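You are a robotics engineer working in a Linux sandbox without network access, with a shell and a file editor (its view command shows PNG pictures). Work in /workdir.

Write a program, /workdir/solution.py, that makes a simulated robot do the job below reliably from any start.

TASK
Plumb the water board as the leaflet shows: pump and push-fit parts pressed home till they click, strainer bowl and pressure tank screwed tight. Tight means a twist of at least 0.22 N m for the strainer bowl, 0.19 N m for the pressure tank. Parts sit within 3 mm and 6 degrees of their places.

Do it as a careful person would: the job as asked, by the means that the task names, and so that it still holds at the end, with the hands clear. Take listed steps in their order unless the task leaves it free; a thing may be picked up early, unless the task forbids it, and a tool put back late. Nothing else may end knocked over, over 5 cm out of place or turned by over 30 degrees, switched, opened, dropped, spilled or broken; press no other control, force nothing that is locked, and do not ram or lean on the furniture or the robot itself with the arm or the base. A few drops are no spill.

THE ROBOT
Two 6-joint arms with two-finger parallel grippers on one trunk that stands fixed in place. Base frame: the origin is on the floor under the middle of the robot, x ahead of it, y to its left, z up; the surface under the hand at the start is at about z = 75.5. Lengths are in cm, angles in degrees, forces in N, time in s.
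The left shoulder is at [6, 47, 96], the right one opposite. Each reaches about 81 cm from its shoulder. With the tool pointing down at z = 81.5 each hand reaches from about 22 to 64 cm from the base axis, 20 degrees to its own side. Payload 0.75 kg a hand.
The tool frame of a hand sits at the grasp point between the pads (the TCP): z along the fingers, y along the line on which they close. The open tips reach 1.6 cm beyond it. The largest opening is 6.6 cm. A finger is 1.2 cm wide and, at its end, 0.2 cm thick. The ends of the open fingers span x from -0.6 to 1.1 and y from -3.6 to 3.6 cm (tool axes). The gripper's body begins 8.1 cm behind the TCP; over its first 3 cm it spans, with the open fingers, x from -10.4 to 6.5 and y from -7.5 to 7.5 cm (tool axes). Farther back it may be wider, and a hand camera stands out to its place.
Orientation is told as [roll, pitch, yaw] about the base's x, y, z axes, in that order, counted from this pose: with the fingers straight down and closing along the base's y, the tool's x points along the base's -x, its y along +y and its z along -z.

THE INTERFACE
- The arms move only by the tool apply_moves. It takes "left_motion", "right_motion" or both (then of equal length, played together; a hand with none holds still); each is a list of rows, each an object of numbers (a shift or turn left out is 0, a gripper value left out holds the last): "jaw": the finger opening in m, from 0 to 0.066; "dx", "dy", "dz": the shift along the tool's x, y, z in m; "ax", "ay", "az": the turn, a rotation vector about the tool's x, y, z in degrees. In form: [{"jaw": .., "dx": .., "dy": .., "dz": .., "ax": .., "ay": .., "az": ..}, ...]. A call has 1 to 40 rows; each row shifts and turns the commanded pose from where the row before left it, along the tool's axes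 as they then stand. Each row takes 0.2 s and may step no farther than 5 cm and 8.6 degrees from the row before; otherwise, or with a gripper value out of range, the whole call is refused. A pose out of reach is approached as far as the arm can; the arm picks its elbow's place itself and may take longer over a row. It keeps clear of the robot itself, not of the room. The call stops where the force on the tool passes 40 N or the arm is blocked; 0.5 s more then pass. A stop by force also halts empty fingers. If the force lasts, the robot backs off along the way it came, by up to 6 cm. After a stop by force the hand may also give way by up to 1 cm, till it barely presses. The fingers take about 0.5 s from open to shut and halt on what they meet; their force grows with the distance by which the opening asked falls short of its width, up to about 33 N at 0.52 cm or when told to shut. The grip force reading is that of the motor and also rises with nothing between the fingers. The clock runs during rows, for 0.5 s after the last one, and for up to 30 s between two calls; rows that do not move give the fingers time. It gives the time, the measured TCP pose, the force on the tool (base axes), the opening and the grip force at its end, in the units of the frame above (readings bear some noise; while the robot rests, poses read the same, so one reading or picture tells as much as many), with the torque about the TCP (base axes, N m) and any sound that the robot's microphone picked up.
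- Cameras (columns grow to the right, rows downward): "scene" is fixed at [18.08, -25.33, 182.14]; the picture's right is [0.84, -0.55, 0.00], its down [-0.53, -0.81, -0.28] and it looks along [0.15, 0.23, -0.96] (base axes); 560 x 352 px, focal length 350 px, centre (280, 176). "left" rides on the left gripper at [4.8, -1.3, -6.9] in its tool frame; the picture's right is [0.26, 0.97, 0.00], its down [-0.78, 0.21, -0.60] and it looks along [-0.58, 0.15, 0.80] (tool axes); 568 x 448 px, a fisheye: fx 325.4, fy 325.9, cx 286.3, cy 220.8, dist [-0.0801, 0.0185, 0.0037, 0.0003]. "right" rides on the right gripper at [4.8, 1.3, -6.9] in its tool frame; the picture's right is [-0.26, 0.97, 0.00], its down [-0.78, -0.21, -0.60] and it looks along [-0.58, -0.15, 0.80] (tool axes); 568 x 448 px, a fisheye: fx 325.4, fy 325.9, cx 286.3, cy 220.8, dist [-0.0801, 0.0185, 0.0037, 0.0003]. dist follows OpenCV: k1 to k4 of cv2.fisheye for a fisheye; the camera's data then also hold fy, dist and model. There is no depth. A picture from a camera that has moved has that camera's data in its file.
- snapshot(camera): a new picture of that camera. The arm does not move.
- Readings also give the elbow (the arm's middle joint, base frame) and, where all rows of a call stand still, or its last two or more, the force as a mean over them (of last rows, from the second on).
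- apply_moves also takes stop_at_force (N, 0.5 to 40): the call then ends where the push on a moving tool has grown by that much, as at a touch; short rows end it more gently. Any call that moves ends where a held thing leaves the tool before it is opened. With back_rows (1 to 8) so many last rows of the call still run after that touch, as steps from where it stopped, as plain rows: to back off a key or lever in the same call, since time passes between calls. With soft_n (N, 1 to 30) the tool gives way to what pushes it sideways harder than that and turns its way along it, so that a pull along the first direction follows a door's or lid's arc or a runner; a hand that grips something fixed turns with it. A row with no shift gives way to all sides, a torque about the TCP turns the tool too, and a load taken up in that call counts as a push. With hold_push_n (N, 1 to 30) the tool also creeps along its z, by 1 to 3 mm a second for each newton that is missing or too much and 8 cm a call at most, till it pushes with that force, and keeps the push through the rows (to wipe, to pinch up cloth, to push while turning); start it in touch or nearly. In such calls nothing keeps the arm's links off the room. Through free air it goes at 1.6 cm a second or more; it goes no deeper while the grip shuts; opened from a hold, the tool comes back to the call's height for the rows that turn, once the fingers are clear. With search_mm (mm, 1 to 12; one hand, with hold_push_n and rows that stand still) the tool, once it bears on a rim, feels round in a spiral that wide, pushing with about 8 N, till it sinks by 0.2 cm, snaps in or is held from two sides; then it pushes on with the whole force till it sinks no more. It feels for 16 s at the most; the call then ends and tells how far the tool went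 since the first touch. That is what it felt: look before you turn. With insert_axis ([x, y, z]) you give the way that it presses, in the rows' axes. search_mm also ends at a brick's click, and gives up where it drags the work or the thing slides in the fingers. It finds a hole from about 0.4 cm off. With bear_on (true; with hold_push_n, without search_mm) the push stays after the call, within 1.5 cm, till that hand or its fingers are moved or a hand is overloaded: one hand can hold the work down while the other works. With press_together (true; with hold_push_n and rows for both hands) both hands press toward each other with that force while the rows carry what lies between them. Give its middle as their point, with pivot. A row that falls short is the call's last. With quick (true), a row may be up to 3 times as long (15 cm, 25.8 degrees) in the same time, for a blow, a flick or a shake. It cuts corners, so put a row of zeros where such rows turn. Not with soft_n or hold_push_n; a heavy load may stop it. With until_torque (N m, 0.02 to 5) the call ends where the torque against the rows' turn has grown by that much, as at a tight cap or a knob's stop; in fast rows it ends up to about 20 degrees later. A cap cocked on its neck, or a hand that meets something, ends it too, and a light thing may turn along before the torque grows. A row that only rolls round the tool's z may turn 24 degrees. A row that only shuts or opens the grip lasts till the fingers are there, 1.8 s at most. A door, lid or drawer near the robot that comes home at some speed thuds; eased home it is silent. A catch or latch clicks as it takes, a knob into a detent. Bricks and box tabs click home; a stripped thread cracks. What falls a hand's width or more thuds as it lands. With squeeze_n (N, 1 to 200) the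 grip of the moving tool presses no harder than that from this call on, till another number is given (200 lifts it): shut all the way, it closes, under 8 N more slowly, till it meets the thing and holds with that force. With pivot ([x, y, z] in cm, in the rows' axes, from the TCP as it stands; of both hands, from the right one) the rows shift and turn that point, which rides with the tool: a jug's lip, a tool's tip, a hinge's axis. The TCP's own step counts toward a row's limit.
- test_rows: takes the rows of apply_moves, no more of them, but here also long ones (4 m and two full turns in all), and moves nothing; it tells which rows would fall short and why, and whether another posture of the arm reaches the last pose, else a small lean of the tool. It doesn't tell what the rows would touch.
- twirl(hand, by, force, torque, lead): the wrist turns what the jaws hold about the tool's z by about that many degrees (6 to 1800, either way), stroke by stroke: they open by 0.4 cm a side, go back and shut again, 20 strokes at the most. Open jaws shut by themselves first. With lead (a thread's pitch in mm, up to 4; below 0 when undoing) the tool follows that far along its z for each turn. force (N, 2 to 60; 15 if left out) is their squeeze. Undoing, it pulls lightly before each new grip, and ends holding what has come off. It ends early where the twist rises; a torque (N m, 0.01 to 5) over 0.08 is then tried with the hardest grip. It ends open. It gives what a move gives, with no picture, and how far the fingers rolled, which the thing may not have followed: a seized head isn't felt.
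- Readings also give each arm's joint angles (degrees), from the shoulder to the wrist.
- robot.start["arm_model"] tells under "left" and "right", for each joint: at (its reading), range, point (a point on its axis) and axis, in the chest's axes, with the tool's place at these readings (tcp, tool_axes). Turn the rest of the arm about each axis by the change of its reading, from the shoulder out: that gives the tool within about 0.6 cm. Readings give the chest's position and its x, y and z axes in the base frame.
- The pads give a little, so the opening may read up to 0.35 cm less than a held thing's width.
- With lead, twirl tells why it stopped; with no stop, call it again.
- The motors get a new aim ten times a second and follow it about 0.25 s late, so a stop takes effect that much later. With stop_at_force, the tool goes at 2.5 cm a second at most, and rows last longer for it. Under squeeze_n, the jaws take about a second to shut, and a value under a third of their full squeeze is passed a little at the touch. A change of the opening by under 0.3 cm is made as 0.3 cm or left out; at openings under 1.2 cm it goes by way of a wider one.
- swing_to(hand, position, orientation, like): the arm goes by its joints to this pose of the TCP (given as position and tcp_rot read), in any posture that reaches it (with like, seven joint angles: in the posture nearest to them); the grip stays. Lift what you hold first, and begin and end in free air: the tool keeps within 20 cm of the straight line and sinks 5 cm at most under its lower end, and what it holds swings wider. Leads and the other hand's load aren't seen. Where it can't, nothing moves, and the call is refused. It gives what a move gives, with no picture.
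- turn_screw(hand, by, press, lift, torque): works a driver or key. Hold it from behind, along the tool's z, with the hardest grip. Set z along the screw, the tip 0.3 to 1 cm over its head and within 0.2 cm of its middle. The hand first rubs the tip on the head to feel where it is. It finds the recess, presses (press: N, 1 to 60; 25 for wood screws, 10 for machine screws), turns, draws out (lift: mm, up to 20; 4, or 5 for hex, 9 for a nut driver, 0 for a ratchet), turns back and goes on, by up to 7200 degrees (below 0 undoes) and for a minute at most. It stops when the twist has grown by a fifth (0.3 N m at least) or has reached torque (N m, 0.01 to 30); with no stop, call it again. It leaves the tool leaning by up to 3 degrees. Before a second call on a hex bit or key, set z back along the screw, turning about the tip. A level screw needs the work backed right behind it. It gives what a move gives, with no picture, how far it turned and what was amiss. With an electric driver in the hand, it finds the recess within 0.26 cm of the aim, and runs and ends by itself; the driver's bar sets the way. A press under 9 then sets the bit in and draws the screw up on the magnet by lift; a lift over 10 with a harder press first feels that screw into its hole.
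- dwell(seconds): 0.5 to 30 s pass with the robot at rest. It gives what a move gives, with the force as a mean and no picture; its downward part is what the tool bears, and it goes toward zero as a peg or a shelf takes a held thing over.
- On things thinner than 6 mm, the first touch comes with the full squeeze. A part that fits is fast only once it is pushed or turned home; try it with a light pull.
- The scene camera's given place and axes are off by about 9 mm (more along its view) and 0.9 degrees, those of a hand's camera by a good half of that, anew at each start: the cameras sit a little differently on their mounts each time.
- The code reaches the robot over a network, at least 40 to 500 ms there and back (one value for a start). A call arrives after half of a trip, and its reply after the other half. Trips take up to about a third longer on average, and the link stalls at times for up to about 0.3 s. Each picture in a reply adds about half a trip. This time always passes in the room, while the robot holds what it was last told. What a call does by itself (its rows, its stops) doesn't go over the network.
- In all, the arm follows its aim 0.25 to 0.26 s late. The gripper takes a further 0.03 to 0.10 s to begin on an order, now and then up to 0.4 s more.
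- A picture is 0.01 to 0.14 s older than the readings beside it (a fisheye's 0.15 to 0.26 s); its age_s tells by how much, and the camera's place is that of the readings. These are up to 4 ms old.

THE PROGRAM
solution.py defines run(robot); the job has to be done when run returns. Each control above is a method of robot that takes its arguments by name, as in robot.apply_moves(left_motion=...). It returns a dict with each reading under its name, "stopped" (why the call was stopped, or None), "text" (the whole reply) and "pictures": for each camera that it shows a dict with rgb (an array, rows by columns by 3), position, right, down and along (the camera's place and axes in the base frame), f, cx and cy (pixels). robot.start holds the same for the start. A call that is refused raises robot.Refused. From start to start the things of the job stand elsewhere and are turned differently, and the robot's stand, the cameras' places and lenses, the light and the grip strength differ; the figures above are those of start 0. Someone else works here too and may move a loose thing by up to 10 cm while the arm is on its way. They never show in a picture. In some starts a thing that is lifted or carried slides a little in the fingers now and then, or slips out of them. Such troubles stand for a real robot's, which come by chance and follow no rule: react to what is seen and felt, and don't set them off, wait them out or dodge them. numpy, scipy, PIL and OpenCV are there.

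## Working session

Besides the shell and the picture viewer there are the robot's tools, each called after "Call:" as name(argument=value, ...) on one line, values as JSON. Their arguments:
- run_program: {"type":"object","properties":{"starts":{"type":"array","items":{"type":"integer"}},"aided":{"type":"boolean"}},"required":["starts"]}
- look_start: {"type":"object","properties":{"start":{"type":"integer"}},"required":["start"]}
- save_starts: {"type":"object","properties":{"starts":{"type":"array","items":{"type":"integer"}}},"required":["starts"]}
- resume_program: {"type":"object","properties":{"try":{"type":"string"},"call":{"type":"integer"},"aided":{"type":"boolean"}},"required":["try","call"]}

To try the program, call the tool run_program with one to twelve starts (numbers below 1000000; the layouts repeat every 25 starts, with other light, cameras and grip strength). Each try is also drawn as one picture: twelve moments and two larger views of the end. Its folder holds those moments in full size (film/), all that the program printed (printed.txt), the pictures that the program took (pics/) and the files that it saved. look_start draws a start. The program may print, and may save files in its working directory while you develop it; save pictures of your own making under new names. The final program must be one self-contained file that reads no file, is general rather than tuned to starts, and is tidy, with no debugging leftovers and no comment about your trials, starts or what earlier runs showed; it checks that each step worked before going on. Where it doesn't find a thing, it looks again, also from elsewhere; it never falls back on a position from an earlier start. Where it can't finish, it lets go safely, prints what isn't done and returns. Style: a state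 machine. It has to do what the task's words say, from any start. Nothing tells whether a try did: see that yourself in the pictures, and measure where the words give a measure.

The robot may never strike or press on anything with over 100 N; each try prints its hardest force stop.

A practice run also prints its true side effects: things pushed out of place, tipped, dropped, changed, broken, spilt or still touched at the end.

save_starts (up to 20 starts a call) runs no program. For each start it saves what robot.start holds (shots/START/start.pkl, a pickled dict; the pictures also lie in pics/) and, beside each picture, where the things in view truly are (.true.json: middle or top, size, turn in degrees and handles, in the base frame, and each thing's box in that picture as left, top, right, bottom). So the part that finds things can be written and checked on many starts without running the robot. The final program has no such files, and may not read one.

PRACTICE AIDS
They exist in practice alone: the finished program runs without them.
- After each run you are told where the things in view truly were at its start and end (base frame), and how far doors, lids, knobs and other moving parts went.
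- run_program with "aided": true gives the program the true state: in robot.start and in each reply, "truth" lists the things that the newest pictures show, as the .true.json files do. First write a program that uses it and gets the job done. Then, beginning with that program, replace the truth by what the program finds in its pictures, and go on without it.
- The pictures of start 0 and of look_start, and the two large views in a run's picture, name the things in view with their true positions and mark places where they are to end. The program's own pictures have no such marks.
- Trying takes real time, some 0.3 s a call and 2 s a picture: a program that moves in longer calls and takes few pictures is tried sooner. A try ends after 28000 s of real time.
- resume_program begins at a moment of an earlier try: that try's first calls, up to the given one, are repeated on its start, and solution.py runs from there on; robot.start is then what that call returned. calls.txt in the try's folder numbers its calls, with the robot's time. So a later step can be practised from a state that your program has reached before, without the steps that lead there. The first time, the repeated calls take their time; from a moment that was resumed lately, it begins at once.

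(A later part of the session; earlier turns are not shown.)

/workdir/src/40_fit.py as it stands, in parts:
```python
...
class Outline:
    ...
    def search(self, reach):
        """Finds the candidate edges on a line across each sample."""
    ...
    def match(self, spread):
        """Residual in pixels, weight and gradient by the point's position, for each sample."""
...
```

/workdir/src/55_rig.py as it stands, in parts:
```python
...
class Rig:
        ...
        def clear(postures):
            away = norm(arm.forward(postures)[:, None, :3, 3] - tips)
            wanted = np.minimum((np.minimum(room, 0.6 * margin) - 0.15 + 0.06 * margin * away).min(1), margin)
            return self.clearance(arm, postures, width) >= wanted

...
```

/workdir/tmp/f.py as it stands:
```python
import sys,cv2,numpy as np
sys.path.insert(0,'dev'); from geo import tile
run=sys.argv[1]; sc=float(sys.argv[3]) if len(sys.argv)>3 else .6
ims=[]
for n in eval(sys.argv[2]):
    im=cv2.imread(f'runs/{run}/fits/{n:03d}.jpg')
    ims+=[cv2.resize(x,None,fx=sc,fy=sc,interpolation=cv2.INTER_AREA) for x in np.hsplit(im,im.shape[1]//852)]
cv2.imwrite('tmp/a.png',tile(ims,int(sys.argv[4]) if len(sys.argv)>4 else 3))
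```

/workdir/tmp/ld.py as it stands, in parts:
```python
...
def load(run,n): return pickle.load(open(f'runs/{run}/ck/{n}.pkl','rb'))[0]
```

```bash
cd /workdir; for s in 12 15 17; do echo "== $s"; grep -E "curve|turned" runs/039_start$s/log.txt | cut -c1-130 | tail -32; done; cat dev/ed.py; cat tmp/tr.py tmp/pt.py
```

```text
== 12
1136 curve 858.62 T=0.10 xy=[0.06 0.06] w=4.64 yaw=-109.00 s6=-0.29 s=
1138 curve 866.13 T=0.13 xy=[0.06 0.05] w=4.64 yaw=-116.00 s6=-0.62 s=
1140 curve 873.85 T=0.09 xy=[0.07 0.03] w=4.64 yaw=-124.00 s6=-0.29 s=
1142 curve 881.75 T=0.05 xy=[0.05 0.06] w=4.64 yaw=-132.00 s6=-0.15 s=
1144 curve 889.46 T=0.14 xy=[0.06 0.03] w=4.64 yaw=-140.00 s6=-0.22 s=
1146 curve 897.45 T=0.07 xy=[0.07 0.04] w=4.64 yaw=-148.00 s6=-0.03 s=
1148 curve 904.82 T=0.12 xy=[0.08 0.01] w=4.64 yaw=-155.00 s6=-0.72 s=
1150 curve 909.91 T=0.72 xy=[0.06 0.02] w=4.64 yaw=-160.00 s6=-2.63 s=
1152 curve 914.67 T=0.84 xy=[0.01 0.01] w=4.64 yaw=-161.00 s6=-3.06 s=
1154 curve 919.90 T=0.72 xy=[-0.09 0.05] w=4.64 yaw=-162.00 s6=-2.66 s=
1156 curve 926.52 T=0.44 xy=[-0.24 0.14] w=4.58 yaw=-162.00 s6=-1.47 s=
1158 curve 931.49 T=0.84 xy=[-0.17 0.12] w=4.49 yaw=-162.00 s6=-2.82 s=
1160 curve 934.15 T=1.34 xy=[-0.12 0.07] w=4.49 yaw=-164.00 s6=-5.10 s=
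1162 curve 935.85 T=1.58 xy=[-0.14 0.11] w=4.49 yaw=-166.00 s6=-6.08 s=
1164 curve 937.13 T=1.69 xy=[-0.13 0.11] w=4.49 yaw=-167.00 s6=-6.51 s=
1166 curve 937.99 T=1.80 xy=[-0.12 0.10] w=4.49 yaw=-168.00 s6=-6.91 s=
1168 curve 938.82 T=1.85 xy=[-0.15 0.12] w=4.49 yaw=-168.00 s6=-6.97 s=
1170 curve 939.57 T=1.78 xy=[-0.11 0.12] w=4.49 yaw=-169.00 s6=-7.04 s=
1172 curve 940.35 T=1.89 xy=[-0.10 0.14] w=4.49 yaw=-170.00 s6=-7.02 s=
1174 curve 941.12 T=1.80 xy=[-0.12 0.12] w=4.49 yaw=-171.00 s6=-7.08 s=
1176 curve 941.86 T=1.82 xy=[-0.11 0.13] w=4.49 yaw=-171.00 s6=-7.06 s=
1178 curve 944.89 T=1.32 xy=[-0.04 0.06] w=4.55 yaw=-172.00 s6=-4.80 s=
1180 curve 948.46 T=1.00 xy=[0.07 -0.03] w=4.58 yaw=-172.00 s6=-4.28 s=
1182 curve 951.08 T=1.37 xy=[0.12 -0.08] w=4.61 yaw=-173.00 s6=-5.08 s=
1184 curve 953.79 T=1.32 xy=[0.18 -0.16] w=4.61 yaw=-173.00 s6=-5.03 s=
1186 curve 956.70 T=1.27 xy=[0.24 -0.26] w=4.61 yaw=-174.00 s6=-4.88 s=
1188 curve 960.92 T=0.94 xy=[0.28 -0.41] w=4.58 yaw=-174.00 s6=-3.66 s=
1190 curve 967.70 T=0.37 xy=[0.26 -0.46] w=4.52 yaw=-174.00 s6=-1.38 s=
1192 curve 973.36 T=0.70 xy=[0.17 -0.25] w=4.52 yaw=-174.00 s6=-2.74 s=
1194 curve 976.91 T=1.11 xy=[0.14 -0.17] w=4.52 yaw=-174.00 s6=-4.74 s=
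1196 curve 980.80 T=1.00 xy=[0.10 -0.16] w=4.58 yaw=-175.00 s6=-4.27 s=
1198 curve 984.43 T=1.02 xy=[0.10 -0.21] w=4.61 yaw=-175.00 s6=-4.42 s=
== 15
1149 curve 860.25 T=0.13 xy=[-0.00 -0.03] w=4.62 yaw=-126.00 s6=-0.38 s=
1151 curve 868.47 T=0.02 xy=[-0.00 -0.04] w=4.62 yaw=-134.00 s6=0.27 s=
1153 curve 876.58 T=0.07 xy=[0.01 -0.04] w=4.62 yaw=-142.00 s6=0.20 s=
1155 curve 884.61 T=0.05 xy=[0.02 -0.06] w=4.62 yaw=-150.00 s6=0.15 s=
1157 curve 891.64 T=0.30 xy=[0.02 -0.04] w=4.62 yaw=-157.00 s6=-0.89 s=
1159 curve 896.79 T=0.73 xy=[0.02 -0.02] w=4.62 yaw=-162.00 s6=-2.68 s=
1161 curve 902.41 T=0.65 xy=[0.11 -0.04] w=4.62 yaw=-162.00 s6=-2.33 s=
1163 curve 909.27 T=0.39 xy=[0.07 -0.03] w=4.52 yaw=-162.00 s6=-1.03 s=
1165 curve 913.21 T=1.06 xy=[0.15 -0.05] w=4.49 yaw=-163.00 s6=-3.81 s=
1167 curve 916.18 T=1.34 xy=[0.19 -0.09] w=4.49 yaw=-165.00 s6=-4.62 s=
1169 curve 919.91 T=1.15 xy=[0.08 -0.10] w=4.56 yaw=-166.00 s6=-3.96 s=
1171 curve 923.15 T=1.17 xy=[-0.03 -0.06] w=4.59 yaw=-166.00 s6=-4.40 s=
1173 curve 927.14 T=1.03 xy=[-0.16 -0.05] w=4.62 yaw=-167.00 s6=-3.77 s=
1175 curve 931.00 T=1.08 xy=[-0.31 0.03] w=4.62 yaw=-167.00 s6=-3.77 s=
1177 curve 935.39 T=0.93 xy=[-0.45 0.14] w=4.59 yaw=-168.00 s6=-3.48 s=
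1179 curve 941.72 T=0.44 xy=[-0.48 0.22] w=4.52 yaw=-168.00 s6=-1.63 s=
1181 curve 947.45 T=0.45 xy=[-0.25 0.14] w=4.52 yaw=-168.00 s6=-2.20 s=
1183 curve 951.55 T=1.00 xy=[-0.21 0.09] w=4.52 yaw=-168.00 s6=-3.70 s=
1185 curve 955.28 T=1.07 xy=[-0.12 0.03] w=4.56 yaw=-169.00 s6=-4.08 s=
1187 curve 959.10 T=1.01 xy=[-0.15 0.07] w=4.62 yaw=-169.00 s6=-3.94 s=
1189 curve 962.50 T=1.13 xy=[-0.20 0.14] w=4.62 yaw=-170.00 s6=-4.40 s=
1191 curve 966.99 T=0.85 xy=[-0.28 0.30] w=4.59 yaw=-170.00 s6=-3.29 s=
1193 curve 973.65 T=0.27 xy=[-0.25 0.42] w=4.56 yaw=-170.00 s6=-1.32 s=
1195 curve 979.34 T=0.48 xy=[-0.13 0.22] w=4.52 yaw=-170.00 s6=-2.21 s=
1197 curve 983.16 T=0.98 xy=[-0.07 0.11] w=4.52 yaw=-171.00 s6=-4.02 s=
1199 curve 986.87 T=1.04 xy=[-0.03 0.06] w=4.56 yaw=-171.00 s6=-4.00 s=
1201 curve 989.37 T=1.30 xy=[-0.04 -0.01] w=4.59 yaw=-172.00 s6=-5.12 s=
1203 curve 992.22 T=1.31 xy=[-0.05 0.08] w=4.62 yaw=-172.00 s6=-4.80 s=
1205 curve 994.81 T=1.39 xy=[-0.07 0.16] w=4.62 yaw=-173.00 s6=-4.98 s=
1207 curve 997.22 T=1.44 xy=[-0.04 0.23] w=4.62 yaw=-173.00 s6=-5.16 s=
1209 curve 1000.65 T=1.19 xy=[-0.02 0.37] w=4.62 yaw=-174.00 s6=-4.10 s=
1211 curve 1004.65 T=0.89 xy=[0.02 0.52] w=4.56 yaw=-174.00 s6=-3.74 s=
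== 17
1131 curve 856.83 T=0.13 xy=[-0.00 0.01] w=4.64 yaw=-120.00 s6=-0.85 s=
1133 curve 864.31 T=0.08 xy=[0.01 0.02] w=4.64 yaw=-127.00 s6=-0.70 s=
1135 curve 871.82 T=-0.01 xy=[-0.01 0.02] w=4.64 yaw=-135.00 s6=-0.71 s=
1137 curve 879.31 T=0.14 xy=[0.00 0.03] w=4.64 yaw=-142.00 s6=-0.71 s=
1139 curve 886.86 T=0.08 xy=[0.00 0.01] w=4.64 yaw=-150.00 s6=-0.67 s=
1141 curve 893.34 T=0.30 xy=[0.02 0.01] w=4.64 yaw=-157.00 s6=-1.72 s=
1143 curve 898.66 T=0.69 xy=[-0.05 0.01] w=4.64 yaw=-160.00 s6=-2.75 s=
1145 curve 905.18 T=0.28 xy=[-0.20 0.00] w=4.56 yaw=-160.00 s6=-1.54 s=
1147 curve 909.72 T=0.81 xy=[-0.13 0.01] w=4.52 yaw=-161.00 s6=-3.53 s=
1149 curve 913.33 T=1.07 xy=[-0.18 0.03] w=4.52 yaw=-162.00 s6=-4.41 s=
1151 curve 916.39 T=1.28 xy=[-0.21 0.05] w=4.52 yaw=-163.00 s6=-4.96 s=
1153 curve 920.10 T=1.07 xy=[-0.23 0.06] w=4.56 yaw=-164.00 s6=-4.33 s=
1155 curve 924.13 T=1.10 xy=[-0.34 0.07] w=4.60 yaw=-164.00 s6=-4.10 s=
1157 curve 928.13 T=1.10 xy=[-0.47 0.14] w=4.64 yaw=-165.00 s6=-4.02 s=
1159 curve 932.25 T=1.02 xy=[-0.60 0.22] w=4.60 yaw=-165.00 s6=-3.97 s=
1161 curve 936.73 T=0.99 xy=[-0.73 0.37] w=4.52 yaw=-166.00 s6=-3.64 s=
1163 curve 943.13 T=0.37 xy=[-0.50 0.33] w=4.52 yaw=-166.00 s6=-1.71 s=
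1165 curve 947.71 T=0.94 xy=[-0.35 0.24] w=4.52 yaw=-166.00 s6=-3.47 s=
1167 curve 951.46 T=1.10 xy=[-0.28 0.24] w=4.56 yaw=-166.00 s6=-4.23 s=
1169 curve 955.33 T=1.06 xy=[-0.30 0.27] w=4.60 yaw=-167.00 s6=-4.08 s=
1171 curve 958.87 T=1.18 xy=[-0.31 0.34] w=4.64 yaw=-167.00 s6=-4.34 s=
1173 curve 962.68 T=1.05 xy=[-0.35 0.45] w=4.60 yaw=-167.00 s6=-4.10 s=
1175 curve 964.92 T=1.48 xy=[-0.39 0.54] w=4.60 yaw=-168.00 s6=-5.79 s=
1177 curve 971.32 T=0.41 xy=[-0.37 0.63] w=4.52 yaw=-168.00 s6=-1.57 s=
1179 curve 976.91 T=0.60 xy=[-0.22 0.45] w=4.52 yaw=-168.00 s6=-2.27 s=
1181 curve 980.82 T=1.10 xy=[-0.18 0.39] w=4.52 yaw=-169.00 s6=-3.95 s=
1183 curve 984.22 T=1.12 xy=[-0.10 0.31] w=4.56 yaw=-169.00 s6=-4.45 s=
1185 curve 987.81 T=1.10 xy=[-0.12 0.35] w=4.60 yaw=-169.00 s6=-4.39 s=
1187 curve 991.45 T=1.05 xy=[-0.09 0.44] w=4.64 yaw=-170.00 s6=-4.28 s=
1189 curve 996.27 T=1.06 xy=[-0.07 0.62] w=4.60 yaw=-170.00 s6=-3.25 s=
1191 curve 1000.42 T=0.88 xy=[-0.00 0.76] w=4.56 yaw=-170.00 s6=-3.61 s=
1193 curve 1006.27 T=0.43 xy=[0.06 0.67] w=4.52 yaw=-171.00 s6=-1.86 s=
def sub(path,old,new,count=1):
    p='/workdir/src/'+path.replace('.py','')+'.py' if not path.startswith('/') else path
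    s=open(p).read()
    assert old in s,(path,old)
    assert count!=1 or s.count(old)==1,(path,s.count(old),old)
    open(p,'w').write(s.replace(old,new))
def between(path,first,last,new):
    """replace from the start of first up to (not including) last"""
    p='/workdir/src/'+path.replace('.py','')+'.py' if not path.startswith('/') else path
    s=open(p).read(); i=s.index(first); j=s.index(last,i+1) if last else len(s)
    open(p,'w').write(s[:i]+new+s[j:])
import sys,glob,re,collections
run=sys.argv[1]; only=sys.argv[2] if len(sys.argv)>2 else ''; excl=sys.argv[3].split(',') if len(sys.argv)>3 else []
for d in sorted(glob.glob(f'runs/{run}_start*'),key=lambda d:int(d.split('start')[1])):
    st=''; out=[]
    try: L=open(d+'/log.txt').read().split('\n')
    except Exception: continue
    for l in L:
        m=re.match(r' *(\d+) == (\w+) (.*?) t=',l)
        if m: st=(m[3],m[2])
        m=re.match(r' *(\d+) (TROUBLE|CRASH) (.*)',l)
        if m and only in st[0] and st[0] not in excl:
            t=m[3].replace('the ','').replace(st[0],'').replace('  ',' ').strip()[:70]
            if out and out[-1][1:3]==[st,t]: out[-1][3]+=1
            else: out.append([m[1],st,t,1])
    print(d.split('start')[1]+':',' | '.join(f"{n} {s[0]}/{s[1]}: {t}"+(f' x{c}' if c>1 else '') for n,s,t,c in out))
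import sys,glob,re,subprocess
# print the short log of one part: pt.py RUN starts part [maxlines] [regex]
run,starts,part=sys.argv[1],eval(sys.argv[2]),sys.argv[3]; mx=int(sys.argv[4]) if len(sys.argv)>4 else 999
rx=sys.argv[5] if len(sys.argv)>5 else r'gripped|way|over|dipped|in|F\d+|TROUBLE|swing|started|pulled|turned|laid|rests|located|the'
for s in starts:
    print('---',s); on=False; n=0
    for l in open(f'runs/{run}_start{s}/log.txt'):
        m=re.match(r' *(\d+) == (\w+) (.*?) t=',l)
        if m: on=m[3]==part; continue
        if on and re.match(rf' *\d+ ({rx}) ',l):
            l=l.rstrip()
            l=re.sub(r' tilt=\[(\S+) (\S+) \S+\]',lambda m:f' t{float(m[1]):.1f},{float(m[2]):.1f}',l)
            l=re.sub(r' F=\[(\S+) (\S+) (\S+)\]',lambda m:' F'+','.join(f'{float(x):.0f}' for x in m.groups()),l)
            l=re.sub(r'T=\[\S+ \S+ (\S+)\]',r'Tz\1',l); l=re.sub(r'\b0\.(\d)',r'.\1',l); l=re.sub(r' s=$','',l)
            l=re.sub(r'np.int64|xy=|share=|step=|the \w+ arm stopped |\(\w+ hand\)|; the commanded.*| \(the readings.*|the force on the tool passed its |miss=\[[^]]*\]','',l)
            l=re.sub(r'q=\[([^]]*)\]',lambda m:'q='+','.join(f'{float(x):.0f}' for x in m[1].split()),l)
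            print(l.strip()[:170]); n+=1
            if n>=mx: break
```

```bash
cd /workdir; cat > tmp/tq.py <<'E'
import glob,re,numpy as np
for f in sorted(glob.glob('runs/03[3-9]_start*/log.txt')):
    lean=None;part=None;T=[];out=[]
    def flush():
        if T: print(f.split('/')[1],part,'lean',lean,' '.join(f'{a:.0f}:{b:.2f}' for a,b in T[:14]))
        T.clear()
    for l in open(f):
        m=re.match(r' *(\d+) == (\w+) (.*?) t=',l)
        if m and m[3]!=part: flush(); part=m[3]
        m=re.search(r' way .*lean=(\S+)',l)
        if m: flush(); lean=m[1]
        m=re.search(r' turned (\S+) .*T=\[\S+ \S+ (\S+)\]',l)
        if m: T.append((float(m[1]),float(m[2])))
    flush()
E
python3 tmp/tq.py | cut -c1-200 | head -60
```

```text
034_start12 bowl lean 2.93 145:0.15 465:0.14 785:0.13 856:-0.44 861:-0.43
034_start13 bowl lean 1.14 171:0.09 491:0.08 810:0.07 838:-0.27 859:-0.36 862:-0.31
034_start13 tank lean 60.97 45:0.28 90:0.22 136:0.25 181:0.27 227:0.24 272:0.26 317:0.34 363:0.31 408:0.27 454:0.22 499:0.29 544:0.28 590:0.29 636:0.26
034_start14 bowl lean 2.68 130:0.03 455:0.13 779:0.33 784:-0.34 793:-0.26
034_start15 bowl lean 13.73 171:0.12 486:0.18 783:-0.23 787:-0.48
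034_start15 tank lean 39.88 70:0.15 139:0.18 209:0.19 279:0.15 348:0.12 418:0.14 487:0.16 557:0.17 626:0.16 695:0.15 764:0.20 833:0.10 902:0.13 972:0.18
034_start16 bowl lean 2.73 160:0.05 427:-0.09 490:0.03 810:0.05 859:-0.31 866:-0.16
034_start17 bowl lean 9.72 119:0.09 439:0.09 759:0.15 780:0.08 787:-0.21
034_start18 bowl lean 10.47 75:0.10 325:0.08 576:0.06 815:-0.36 818:-0.38
034_start18 tank lean 69.63 74:0.24 148:0.34 222:0.32 295:0.35 369:0.32 443:0.32 517:0.40 591:0.20 664:0.06 738:0.37 812:0.34 886:0.34 959:0.32 1015:-0.67
034_start19 bowl lean 2.80 145:0.05 465:0.05 784:0.49 786:-0.29 792:-0.03
034_start19 tank lean 39.98 46:0.26 91:0.39 137:0.36 183:0.27 229:0.37 274:0.31 320:0.36 366:0.37 412:0.41 458:0.33 504:0.32 60:0.21 175:0.16 291:0.18
034_start20 bowl lean 5.56 151:0.10 466:0.16 781:0.12 891:-0.36 894:-0.38
034_start20 tank lean 57.62 50:0.33 83:-0.36 103:-0.33 154:0.36 205:0.49 255:0.46 302:-0.56 352:0.42 402:0.37 452:0.34 502:0.39 552:0.40 602:0.37 652:0.40
034_start21 bowl lean 8.02 200:0.19 400:0.22 599:0.18 799:-0.04 890:-0.26 900:-0.32
034_start21 tank lean 51.65 85:0.15 169:0.20 242:-0.33 257:-0.30 341:0.51 424:0.57 509:0.51 593:0.51 678:0.47 762:0.50 846:0.52 929:0.55 1013:0.54 1097:0.54
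034_start22 bowl lean 4.33 160:0.15 480:0.10 796:0.04 798:-0.25
034_start23 bowl lean 3.35 155:0.16 475:0.10 795:0.13 861:-0.37 867:-0.11
035_start12 tank lean 29.68 121:0.26 160:0.27 361:0.24 562:0.26 763:0.23 964:0.25 1086:-0.42 1092:-0.37 1096:-0.40 1101:0.04
035_start13 tank lean 40.23 100:0.20 224:0.27 349:0.25 474:0.24 599:0.26 724:0.24 849:0.23 974:0.22 1079:-0.51 1079:-0.39 1081:-0.38 1084:-0.37
035_start16 tank lean 40.40 120:0.20 276:0.16 431:0.21 586:0.17 741:0.24 896:0.24 1050:0.25 1073:-0.56 1074:-0.33 1078:-0.36 1081:-0.36
035_start23 tank lean 40.47 89:0.24 204:0.24 319:0.24 434:0.21 549:0.26 664:0.24 779:0.25 894:0.22 1010:0.22 1079:-0.42 1080:-0.38 1085:-0.41 1089:-0.40 1093:-0.45
038_start12 bowl lean 2.25 119:0.08 120:0.04 120:0.01 120:0.08 275:0.17 585:0.18 895:0.18 905:-0.32 972:-0.14 977:-0.08 979:-0.18 1058:-0.15 1137:-0.66 1142:-0.98
038_start13 bowl lean 4.51 120:-0.04 270:0.08 590:0.12 908:0.31 912:-0.36 913:-0.06
038_start15 bowl lean 6.06 120:0.05 120:0.06 119:0.02 120:0.03 119:0.06 275:0.14 591:0.22 905:0.18 944:-0.40 1014:-0.14 1016:-0.55 1017:-0.23 1147:-0.03 1152:-0.11
038_start16 bowl lean 3.57 120:0.07 285:0.04 609:0.10 934:0.15 1011:-0.26 1012:-0.14
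039_start12 bowl lean 0.45 120:0.06 290:0.03 614:0.14 789:0.10
039_start15 bowl lean 0.81 120:0.04 289:0.09 614:0.06 790:0.01
039_start17 bowl lean 0.21 120:0.09 290:0.05 615:0.10 790:0.07
```

```bash
cd /workdir; grep -vE "settle|creep|anchor" runs/039_start22/log.txt | cut -c1-190 | sed -n 1,42p; grep -n "def pump_shape" -A16 src/30_parts.py; grep -n -i "cradle" src/30_parts.py
```

```text
1000 == pick pump t=0.00 cpu=0.48 real=07:51:55
1000 take right handle=Handle(middle=(0, 0.2, 3.68), axis=array([0., 1., 0.]), diameter=4.88, bite=1.2, cost=0, use=0, slide=0.5, slant=(-4, 4), play=1.4, radius=0) at=[35.85 -32.08 77.34] t
1003 spot share=0.65 n=146 step=[0.47 -0.01 0.22 0.11 0.09 0.15] pic=1 err=[0.86 -0.35 0.16] tilt 0.5/0
1005 spot share=0.62 n=137 step=[-0.14 -0.06 0.14 -0.09 -0.01 0.02] pic=2 err=[0.77 -0.36 0.19] tilt 0.4/0
1011 gripped miss=[-0.22 -0.19 0.12 0.07 0.05 -0.08] width=4.82 wanted=4.88 lean=22.27 tilt=21.86 q=[37.05 18.18 131.54 -41.11 31.64 82.00]
1011 == lift pump t=15.30 cpu=1.22 real=07:52:36
1012 == inspect pump t=19.50 cpu=1.24 real=07:52:50
1013 spot share=0.60 n=55 step=[-0.47 0.45 -0.71 -0.03 0.01 0.02] pic=3 err=[0.71 -0.26 0.14] tilt 0.3/0
1013 way fix 2.92 lean=22.33 w=4.82
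1013 == align pump t=19.50 cpu=1.41 real=07:52:55
1018 spot share=0.51 n=122 step=[0.29 -0.00 0.25 0.03 0.13 -0.04] pic=6 err=[0.61 -0.13 0.05] tilt 0.3/0
1018 == dip pump t=30.20 cpu=2.20 real=07:53:42
1021 spot share=0.49 n=117 step=[0.34 0.34 0.07 -0.03 0.01 -0.02] pic=9 err=[0.69 -0.18 0.07] tilt 0.3/0
1026 over 1 h=1.08 xy=[0.09 0.10] tilt=[-0.10 -0.05 -0.02] F=[-5.30 -6.80 -1.60] T=[-0.34 0.26 0.09] w=4.82 s=
1027 sink left=0.24 strain=[0.01 1.39 -0.36 0.10 0.31 -0.00]
1028 sink left=0.13 strain=[0.05 1.57 -0.37 0.11 0.31 -0.00]
1029 sink left=0.08 strain=[0.13 1.73 -0.46 0.01 0.42 0.10]
1030 sink left=0.05 strain=[0.17 1.87 -0.58 -0.09 0.60 0.40]
1030 touch h=0.65 xy=[0.13 -0.13] tilt=[-0.23 -0.07 0.09] F=[6.50 7.20 5.90] T=[-0.50 0.48 0.16] w=4.82 s=
1030 == enter pump t=44.40 cpu=2.81 real=07:54:35
1031 dipped h=0.38 xy=[0.10 -0.08] tilt=[0.18 -0.34 0.08] F=[1.90 1.20 2.90] T=[0.33 -0.13 0.03] w=4.80 s=
1033 spot share=0.40 n=100 step=[-0.92 6.71 0.99 -0.44 -0.04 0.31] pic=12 err=[0.66 -0.23 0.04] tilt 6.3/7
1033 spot share=0.42 n=104 step=[-0.92 6.83 1.08 -0.44 -0.04 0.30] pic=13 err=[0.66 -0.22 0.03] tilt 6.4/7
1033 seen h=0.35 xy=[-0.21 -0.10] tilt=[0.42 -0.43 -0.00] F=[1.90 1.20 2.90] T=[0.33 -0.13 0.03] w=4.80 s=
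1033 == press pump t=45.60 cpu=3.62 real=07:54:48
1035 F9 h=0.25 xy=[0.02 -0.10] tilt=[-0.19 0.03 -0.26] F=[-9.00 -13.00 8.50] T=[0.52 -0.01 0.08] w=4.80 s=
1036 F16 h=0.19 xy=[0.07 -0.11] tilt=[0.01 -0.23 -0.25] F=[12.00 13.30 21.20] T=[-0.34 0.61 0.28] w=4.80 s=
1037 F22 h=0.19 xy=[0.08 -0.14] tilt=[0.01 -0.24 -0.27] F=[8.90 8.00 24.20] T=[-0.19 0.64 0.13] w=4.80 s=
1038 F28 h=0.16 xy=[0.11 -0.15] tilt=[0.03 -0.26 -0.30] F=[11.30 11.00 28.40] T=[-0.23 0.48 0.14] w=4.80 s=
1039 the the right arm stopped in row 5 (right hand): the force on the tool passed its limit at 40  
1039 F35 h=-0.18 xy=[0.10 -0.15] tilt=[-0.29 -0.57 0.15] F=[1.80 3.70 1.00] T=[-0.05 0.38 0.09] w=4.69 s=
1040 the the right arm stopped in row 4 (right hand): the force on the tool passed its limit at 40  
1040 F42 h=-0.18 xy=[0.11 -0.15] tilt=[-0.36 -0.57 0.12] F=[1.70 2.90 1.40] T=[-0.06 0.42 0.09] w=4.69 s=
1041 the the right arm stopped in row 4 (right hand): the force on the tool passed its limit at 40  
1041 F50 h=-0.18 xy=[0.11 -0.15] tilt=[-0.37 -0.40 -0.02] F=[3.10 3.10 2.30] T=[-0.07 0.25 0.00] w=4.69 s=
1042 TROUBLE the pump did not click 
1042 == recover pump t=65.70 cpu=4.10 real=07:56:01
1043 == look_again pump t=66.90 cpu=4.11 real=07:56:05
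1046 spot share=0.34 n=35 step=[0.48 5.27 0.05 -0.44 0.09 0.61] pic=16 err=[0.83 -0.26 0.07] tilt 5.1/11
1046 spot share=0.39 n=38 step=[0.38 9.18 0.28 -0.71 0.29 0.63] pic=17 err=[0.77 -0.05 0.06] tilt 9.0/11
1046 == enter pump t=70.90 cpu=4.73 real=07:56:27
1047 dipped h=-0.16 xy=[0.49 -0.19] tilt=[-0.62 -0.23 0.41] F=[2.60 0.50 15.30] T=[-0.44 0.36 0.27] w=4.69 s=
84:def pump_shape():
85-    head = [(k * (2.58 - inset), y, z) for k in (-1, 1) for inset, z in ((0, 1.2), (0, 5.95), (0.45, 6.4))
86-            for y in (2.0 + inset, 7.07 - inset)]
87-    return Shape([box((-2.33, 2.33), (-5.9, 5.9), (0, 0.8), BLACK, trust=0.5),
88-                  Rod((0, -7.0, 3.68), (0, 2.0, 3.68), 2.44, BLACK),
89-                  Rod((0, -7.5, 3.68), (0, -7.0, 3.68), 2.14, GREY, trust=0.5),
90-                  Rod((0, 7.07, 3.68), (0, 8.0, 3.68), 1.4, BLACK, trust=0.5),
91-                  Hull(head, AZURE, trust=0.4), patch(0, 4.57, 6.4, 0.81, 1.81, WHITE),
92-                  Rod((-4.5, 4.5, 1.7), (4.5, 4.5, 1.7), 0.8, BLACK, trust=0),
93-                  *socket(-4.5, 4.5, 1.0, 3.96, BLACK), *socket(4.5, 4.5, 1.0, 3.96, BLACK)])
94-
95-
96-def link_shape(span, colour):
97-    solids = [Rod((0, -span / 2, 4.05), (0, span / 2, 4.05), 0.58, colour, rims=(0, 0))]
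98-    for k in (-1, 1):
99-        y = k * span / 2
100-        solids += [upright(0, y, 0, 1.73, 0.58, colour, rims=(1, 0)), upright(0, y, 1.73, 4.8, 1.03, WHITE),
13:CRADLE, STRAINER, OUTLET = (-4.5, -3.5), (-7.0, 16.0), (-9.0, 10.0)
33:    x, (cx, cy), (sx, sy) = MANIFOLD_X, CRADLE, STRAINER
```

```bash
cd /workdir; ls runs/039_start22 | head -20; cat tmp/ld.py; cat dev/tru.py | head -40; python3 - <<'E'
import json,glob
f=sorted(glob.glob('/workdir/shots/22/pics/*scene*.true.json'))[0]
d=json.load(open(f)); d=d if isinstance(d,list) else d.get('things',d)
for t in d:
    if any(k in t['name'] for k in('board','pump','cradle')): print(t)
E
```

```text
aims.txt
calls.txt
ck
film
film.png
fits
log.txt
moves.txt
pics
printed.txt
solution.py
import sys; sys.path.insert(0,'dev')
from wrap import *
import types; m=types.ModuleType('exp'); sys.modules['exp']=m
class J(Job): pass
m.J=J
def load(run,n): return pickle.load(open(f'runs/{run}/ck/{n}.pkl','rb'))[0]
from S import *
def poses_from(T):
    """name -> list of candidate poses"""
    out={}; ris=[]
    for t in T:
        n=t['name']; c=np.array(t['centre']); yw=t['yaw']; h=t['size'][2]/2
        up=lambda dy=90:shift(c)@turn(Z,yw+dy)@shift(0,0,-h)
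        def any_(dy=90):
            if t['tilt']<3: return [up(dy)]
            return [shift(c)@turn(Z,yw+a)@turn(Y,t['tilt'])@shift(0,0,-h) for a in(90,0,180,270)]
        if n=='parts board': out['rack' if t['size'][1]>20 else 'holder']=[shift(c[0],c[1],76.2)@turn(Z,yw+90)]
        elif 'pump' in n: out['pump']=[up()@shift(0,-.45,0)]
        elif 'link' in n: k=n.split()[0]; out[k+' link']=any_(90 if k=='long' else 0)
        elif 'valve' in n: out[n.split('-')[0]+' valve']=[up()@shift(.75,0,0)]
        elif 'riser' in n: ris.append(up())
        elif n=='leaflet': out[n]=[shift(c[0],c[1],74)@turn(Z,yw+90)@shift(-9.65,0,0)]
        else: out[n.split()[-1]]=any_()
    if 'rack' in out:
        for p in ris:
            y=carry(inverse(out['rack'][0]),p[:3,3])[1]
            if abs(y)<7: out[('blue','green','red')[int(round(y/5.2))+1]+' riser']=[p]
    return out
{'name': 'water pump', 'centre': [35.4, -31.7, 77.2], 'size': [15.6, 11.2, 6.4], 'yaw': 174.0, 'tilt': 0, 'foot_top_z': [74.0, 80.4], 'box': [441, 232, 491, 307]}
{'name': 'parts board', 'centre': [47.5, 37.5, 75.9], 'size': [17.0, 31.0, 3.8], 'yaw': -90.0, 'tilt': 0, 'foot_top_z': [74.0, 77.8], 'box': [113, 105, 219, 237]}
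```

```bash
cd /workdir; sed -n 1,60p src/30_parts.py; python3 tmp/f.py 039_start22 '[9,12]' 0.8 1
```

```text
# ---------------------------------------------------------------- the things of the job

WOOD, PALE_WOOD, PLY_EDGE, HOLE = (195, 150, 95), (235, 200, 130), (150, 115, 60), (95, 70, 40)
BROWN, WHITE, PAPER = (98, 72, 58), (222, 212, 196), (185, 172, 152)
GREY, DARK_GREY, BLACK, BORE = (150, 147, 138), (85, 82, 75), (40, 37, 33), (80, 70, 58)
SKY, AZURE, BRASS, YELLOW = (80, 130, 180), (58, 100, 155), (150, 98, 22), (230, 195, 60)
CLEAR, VEIL, MESH, RUBBER, STEEL = (180, 162, 125), (141, 137, 125), (125, 100, 72), (222, 80, 50), (170, 158, 138)
PAINTS = {'blue': (52, 70, 122), 'red': (160, 44, 30), 'green': (58, 100, 43)}

TABLE, BOARD_TOP, RACK_TOP = 74.0, 75.5, 76.2
MANIFOLD_X, PORT_TOP = 7.5, 4.0
PORTS = {'blue': 17.0, 'red': 11.8, 'green': 6.6, 'link': 1.0, 'gauge': -4.2, 'tank': -11.5, 'stop': -17.8}
CRADLE, STRAINER, OUTLET = (-4.5, -3.5), (-7.0, 16.0), (-9.0, 10.0)


def hexagon(x, y, z0, z1, radius, colour, cap=None):
    corners = np.radians(np.arange(0, 360, 60))
    return Hull([(x + radius * np.cos(t), y + radius * np.sin(t), z) for t in corners for z in (z0, z1)], colour, cap)


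def patch(x, y, z, half_x, half_y, colour):
    return box((x - half_x, x + half_x), (y - half_y, y + half_y), (z - 0.3, z + 0.01), colour)


def socket(x, y, foot, top, colour, collet=SKY):
    """An upright push-fit socket with its coloured collet."""
    return [upright(x, y, foot, top - 0.04, 1.09, colour, rims=(0, 1), trust=0.5),
            upright(x, y, top - 0.3, top, 0.96, collet, rims=(0, 1), trust=2),
            upright(x, y, top - 0.1, top + 0.01, 0.6, min(colour, BORE), rims=(0, 1), trust=2)]


def board_shape():
    x, (cx, cy), (sx, sy) = MANIFOLD_X, CRADLE, STRAINER
    solids = [box((-12.5, 12.5), (-20.5, 20.5), (-1.5, 0), PLY_EDGE, BROWN, trust=0.3),
              Rod((x, -19.3, 1.3), (x, 18.8, 1.3), 1.1, WHITE, trust=0.5),
              hexagon(x, PORTS['tank'], 3.0, 4.08, 1.44, (150, 90, 15), (250, 200, 90)),
              hexagon(x, PORTS['tank'], 3.8, 4.09, 0.89, (90, 50, 10)),
              upright(x, PORTS['tank'], 1.3, 3.0, 1.15, (120, 75, 15), rims=(0, 0), trust=0.5),
              upright(sx, sy, 0, 2.22, 2.7, BLACK, (48, 45, 40)),
              upright(sx, sy, 2.22, 3.48, 1.92, BLACK, (52, 49, 44), rims=(0, 1)),
              upright(sx, sy, 3.4, 3.49, 1.38, (28, 26, 24), rims=(0, 1)),
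              Rod((sx, sy, 1.3), (*OUTLET, 1.3), 0.75, BLACK, rims=(0, 0), trust=0.3),
              Rod((sx, sy, 1.3), (sx, sy + 4.4, 1.3), 0.8, BLACK, trust=0)]
    solids += socket(*OUTLET, 0, PORT_TOP, BLACK)
    for name, y in PORTS.items():
        if name != 'tank':
            solids += socket(x, y, 1.3, PORT_TOP, WHITE)
    for y in (14.4, 3.8, -7.8):
        solids += [Rod((x, y - 0.5, 1.3), (x, y + 0.5, 1.3), 1.17, (115, 112, 105)),
                   box((x - 2, x + 2), (y - 0.5, y + 0.5), (0, 0.25), DARK_GREY, trust=0)]
    for k in (-1, 1):
        solids += [box((cx + k * 2.41, cx + k * 3.01), (cy - 6.62, cy + 6.62), (0, 0.8), DARK_GREY, GREY),
                   box((cx - 3.01, cx + 3.01), (cy + k * 6.02, cy + k * 6.62), (0, 0.8), DARK_GREY, GREY),
                   patch(cx + k, -7.5, 0.02, 0.41, 0.41, (210, 140, 30))]
        solids += [upright(k * 11.3, y, 0, 0.1, 0.4, (200, 195, 185), rims=(0, 1)) for y in (-19.3, 19.3)]
    return Shape(solids, 0.4)


def stand_shape(half_x, half_y, holes, extras=()):
    """A parts board with its square holes."""
```

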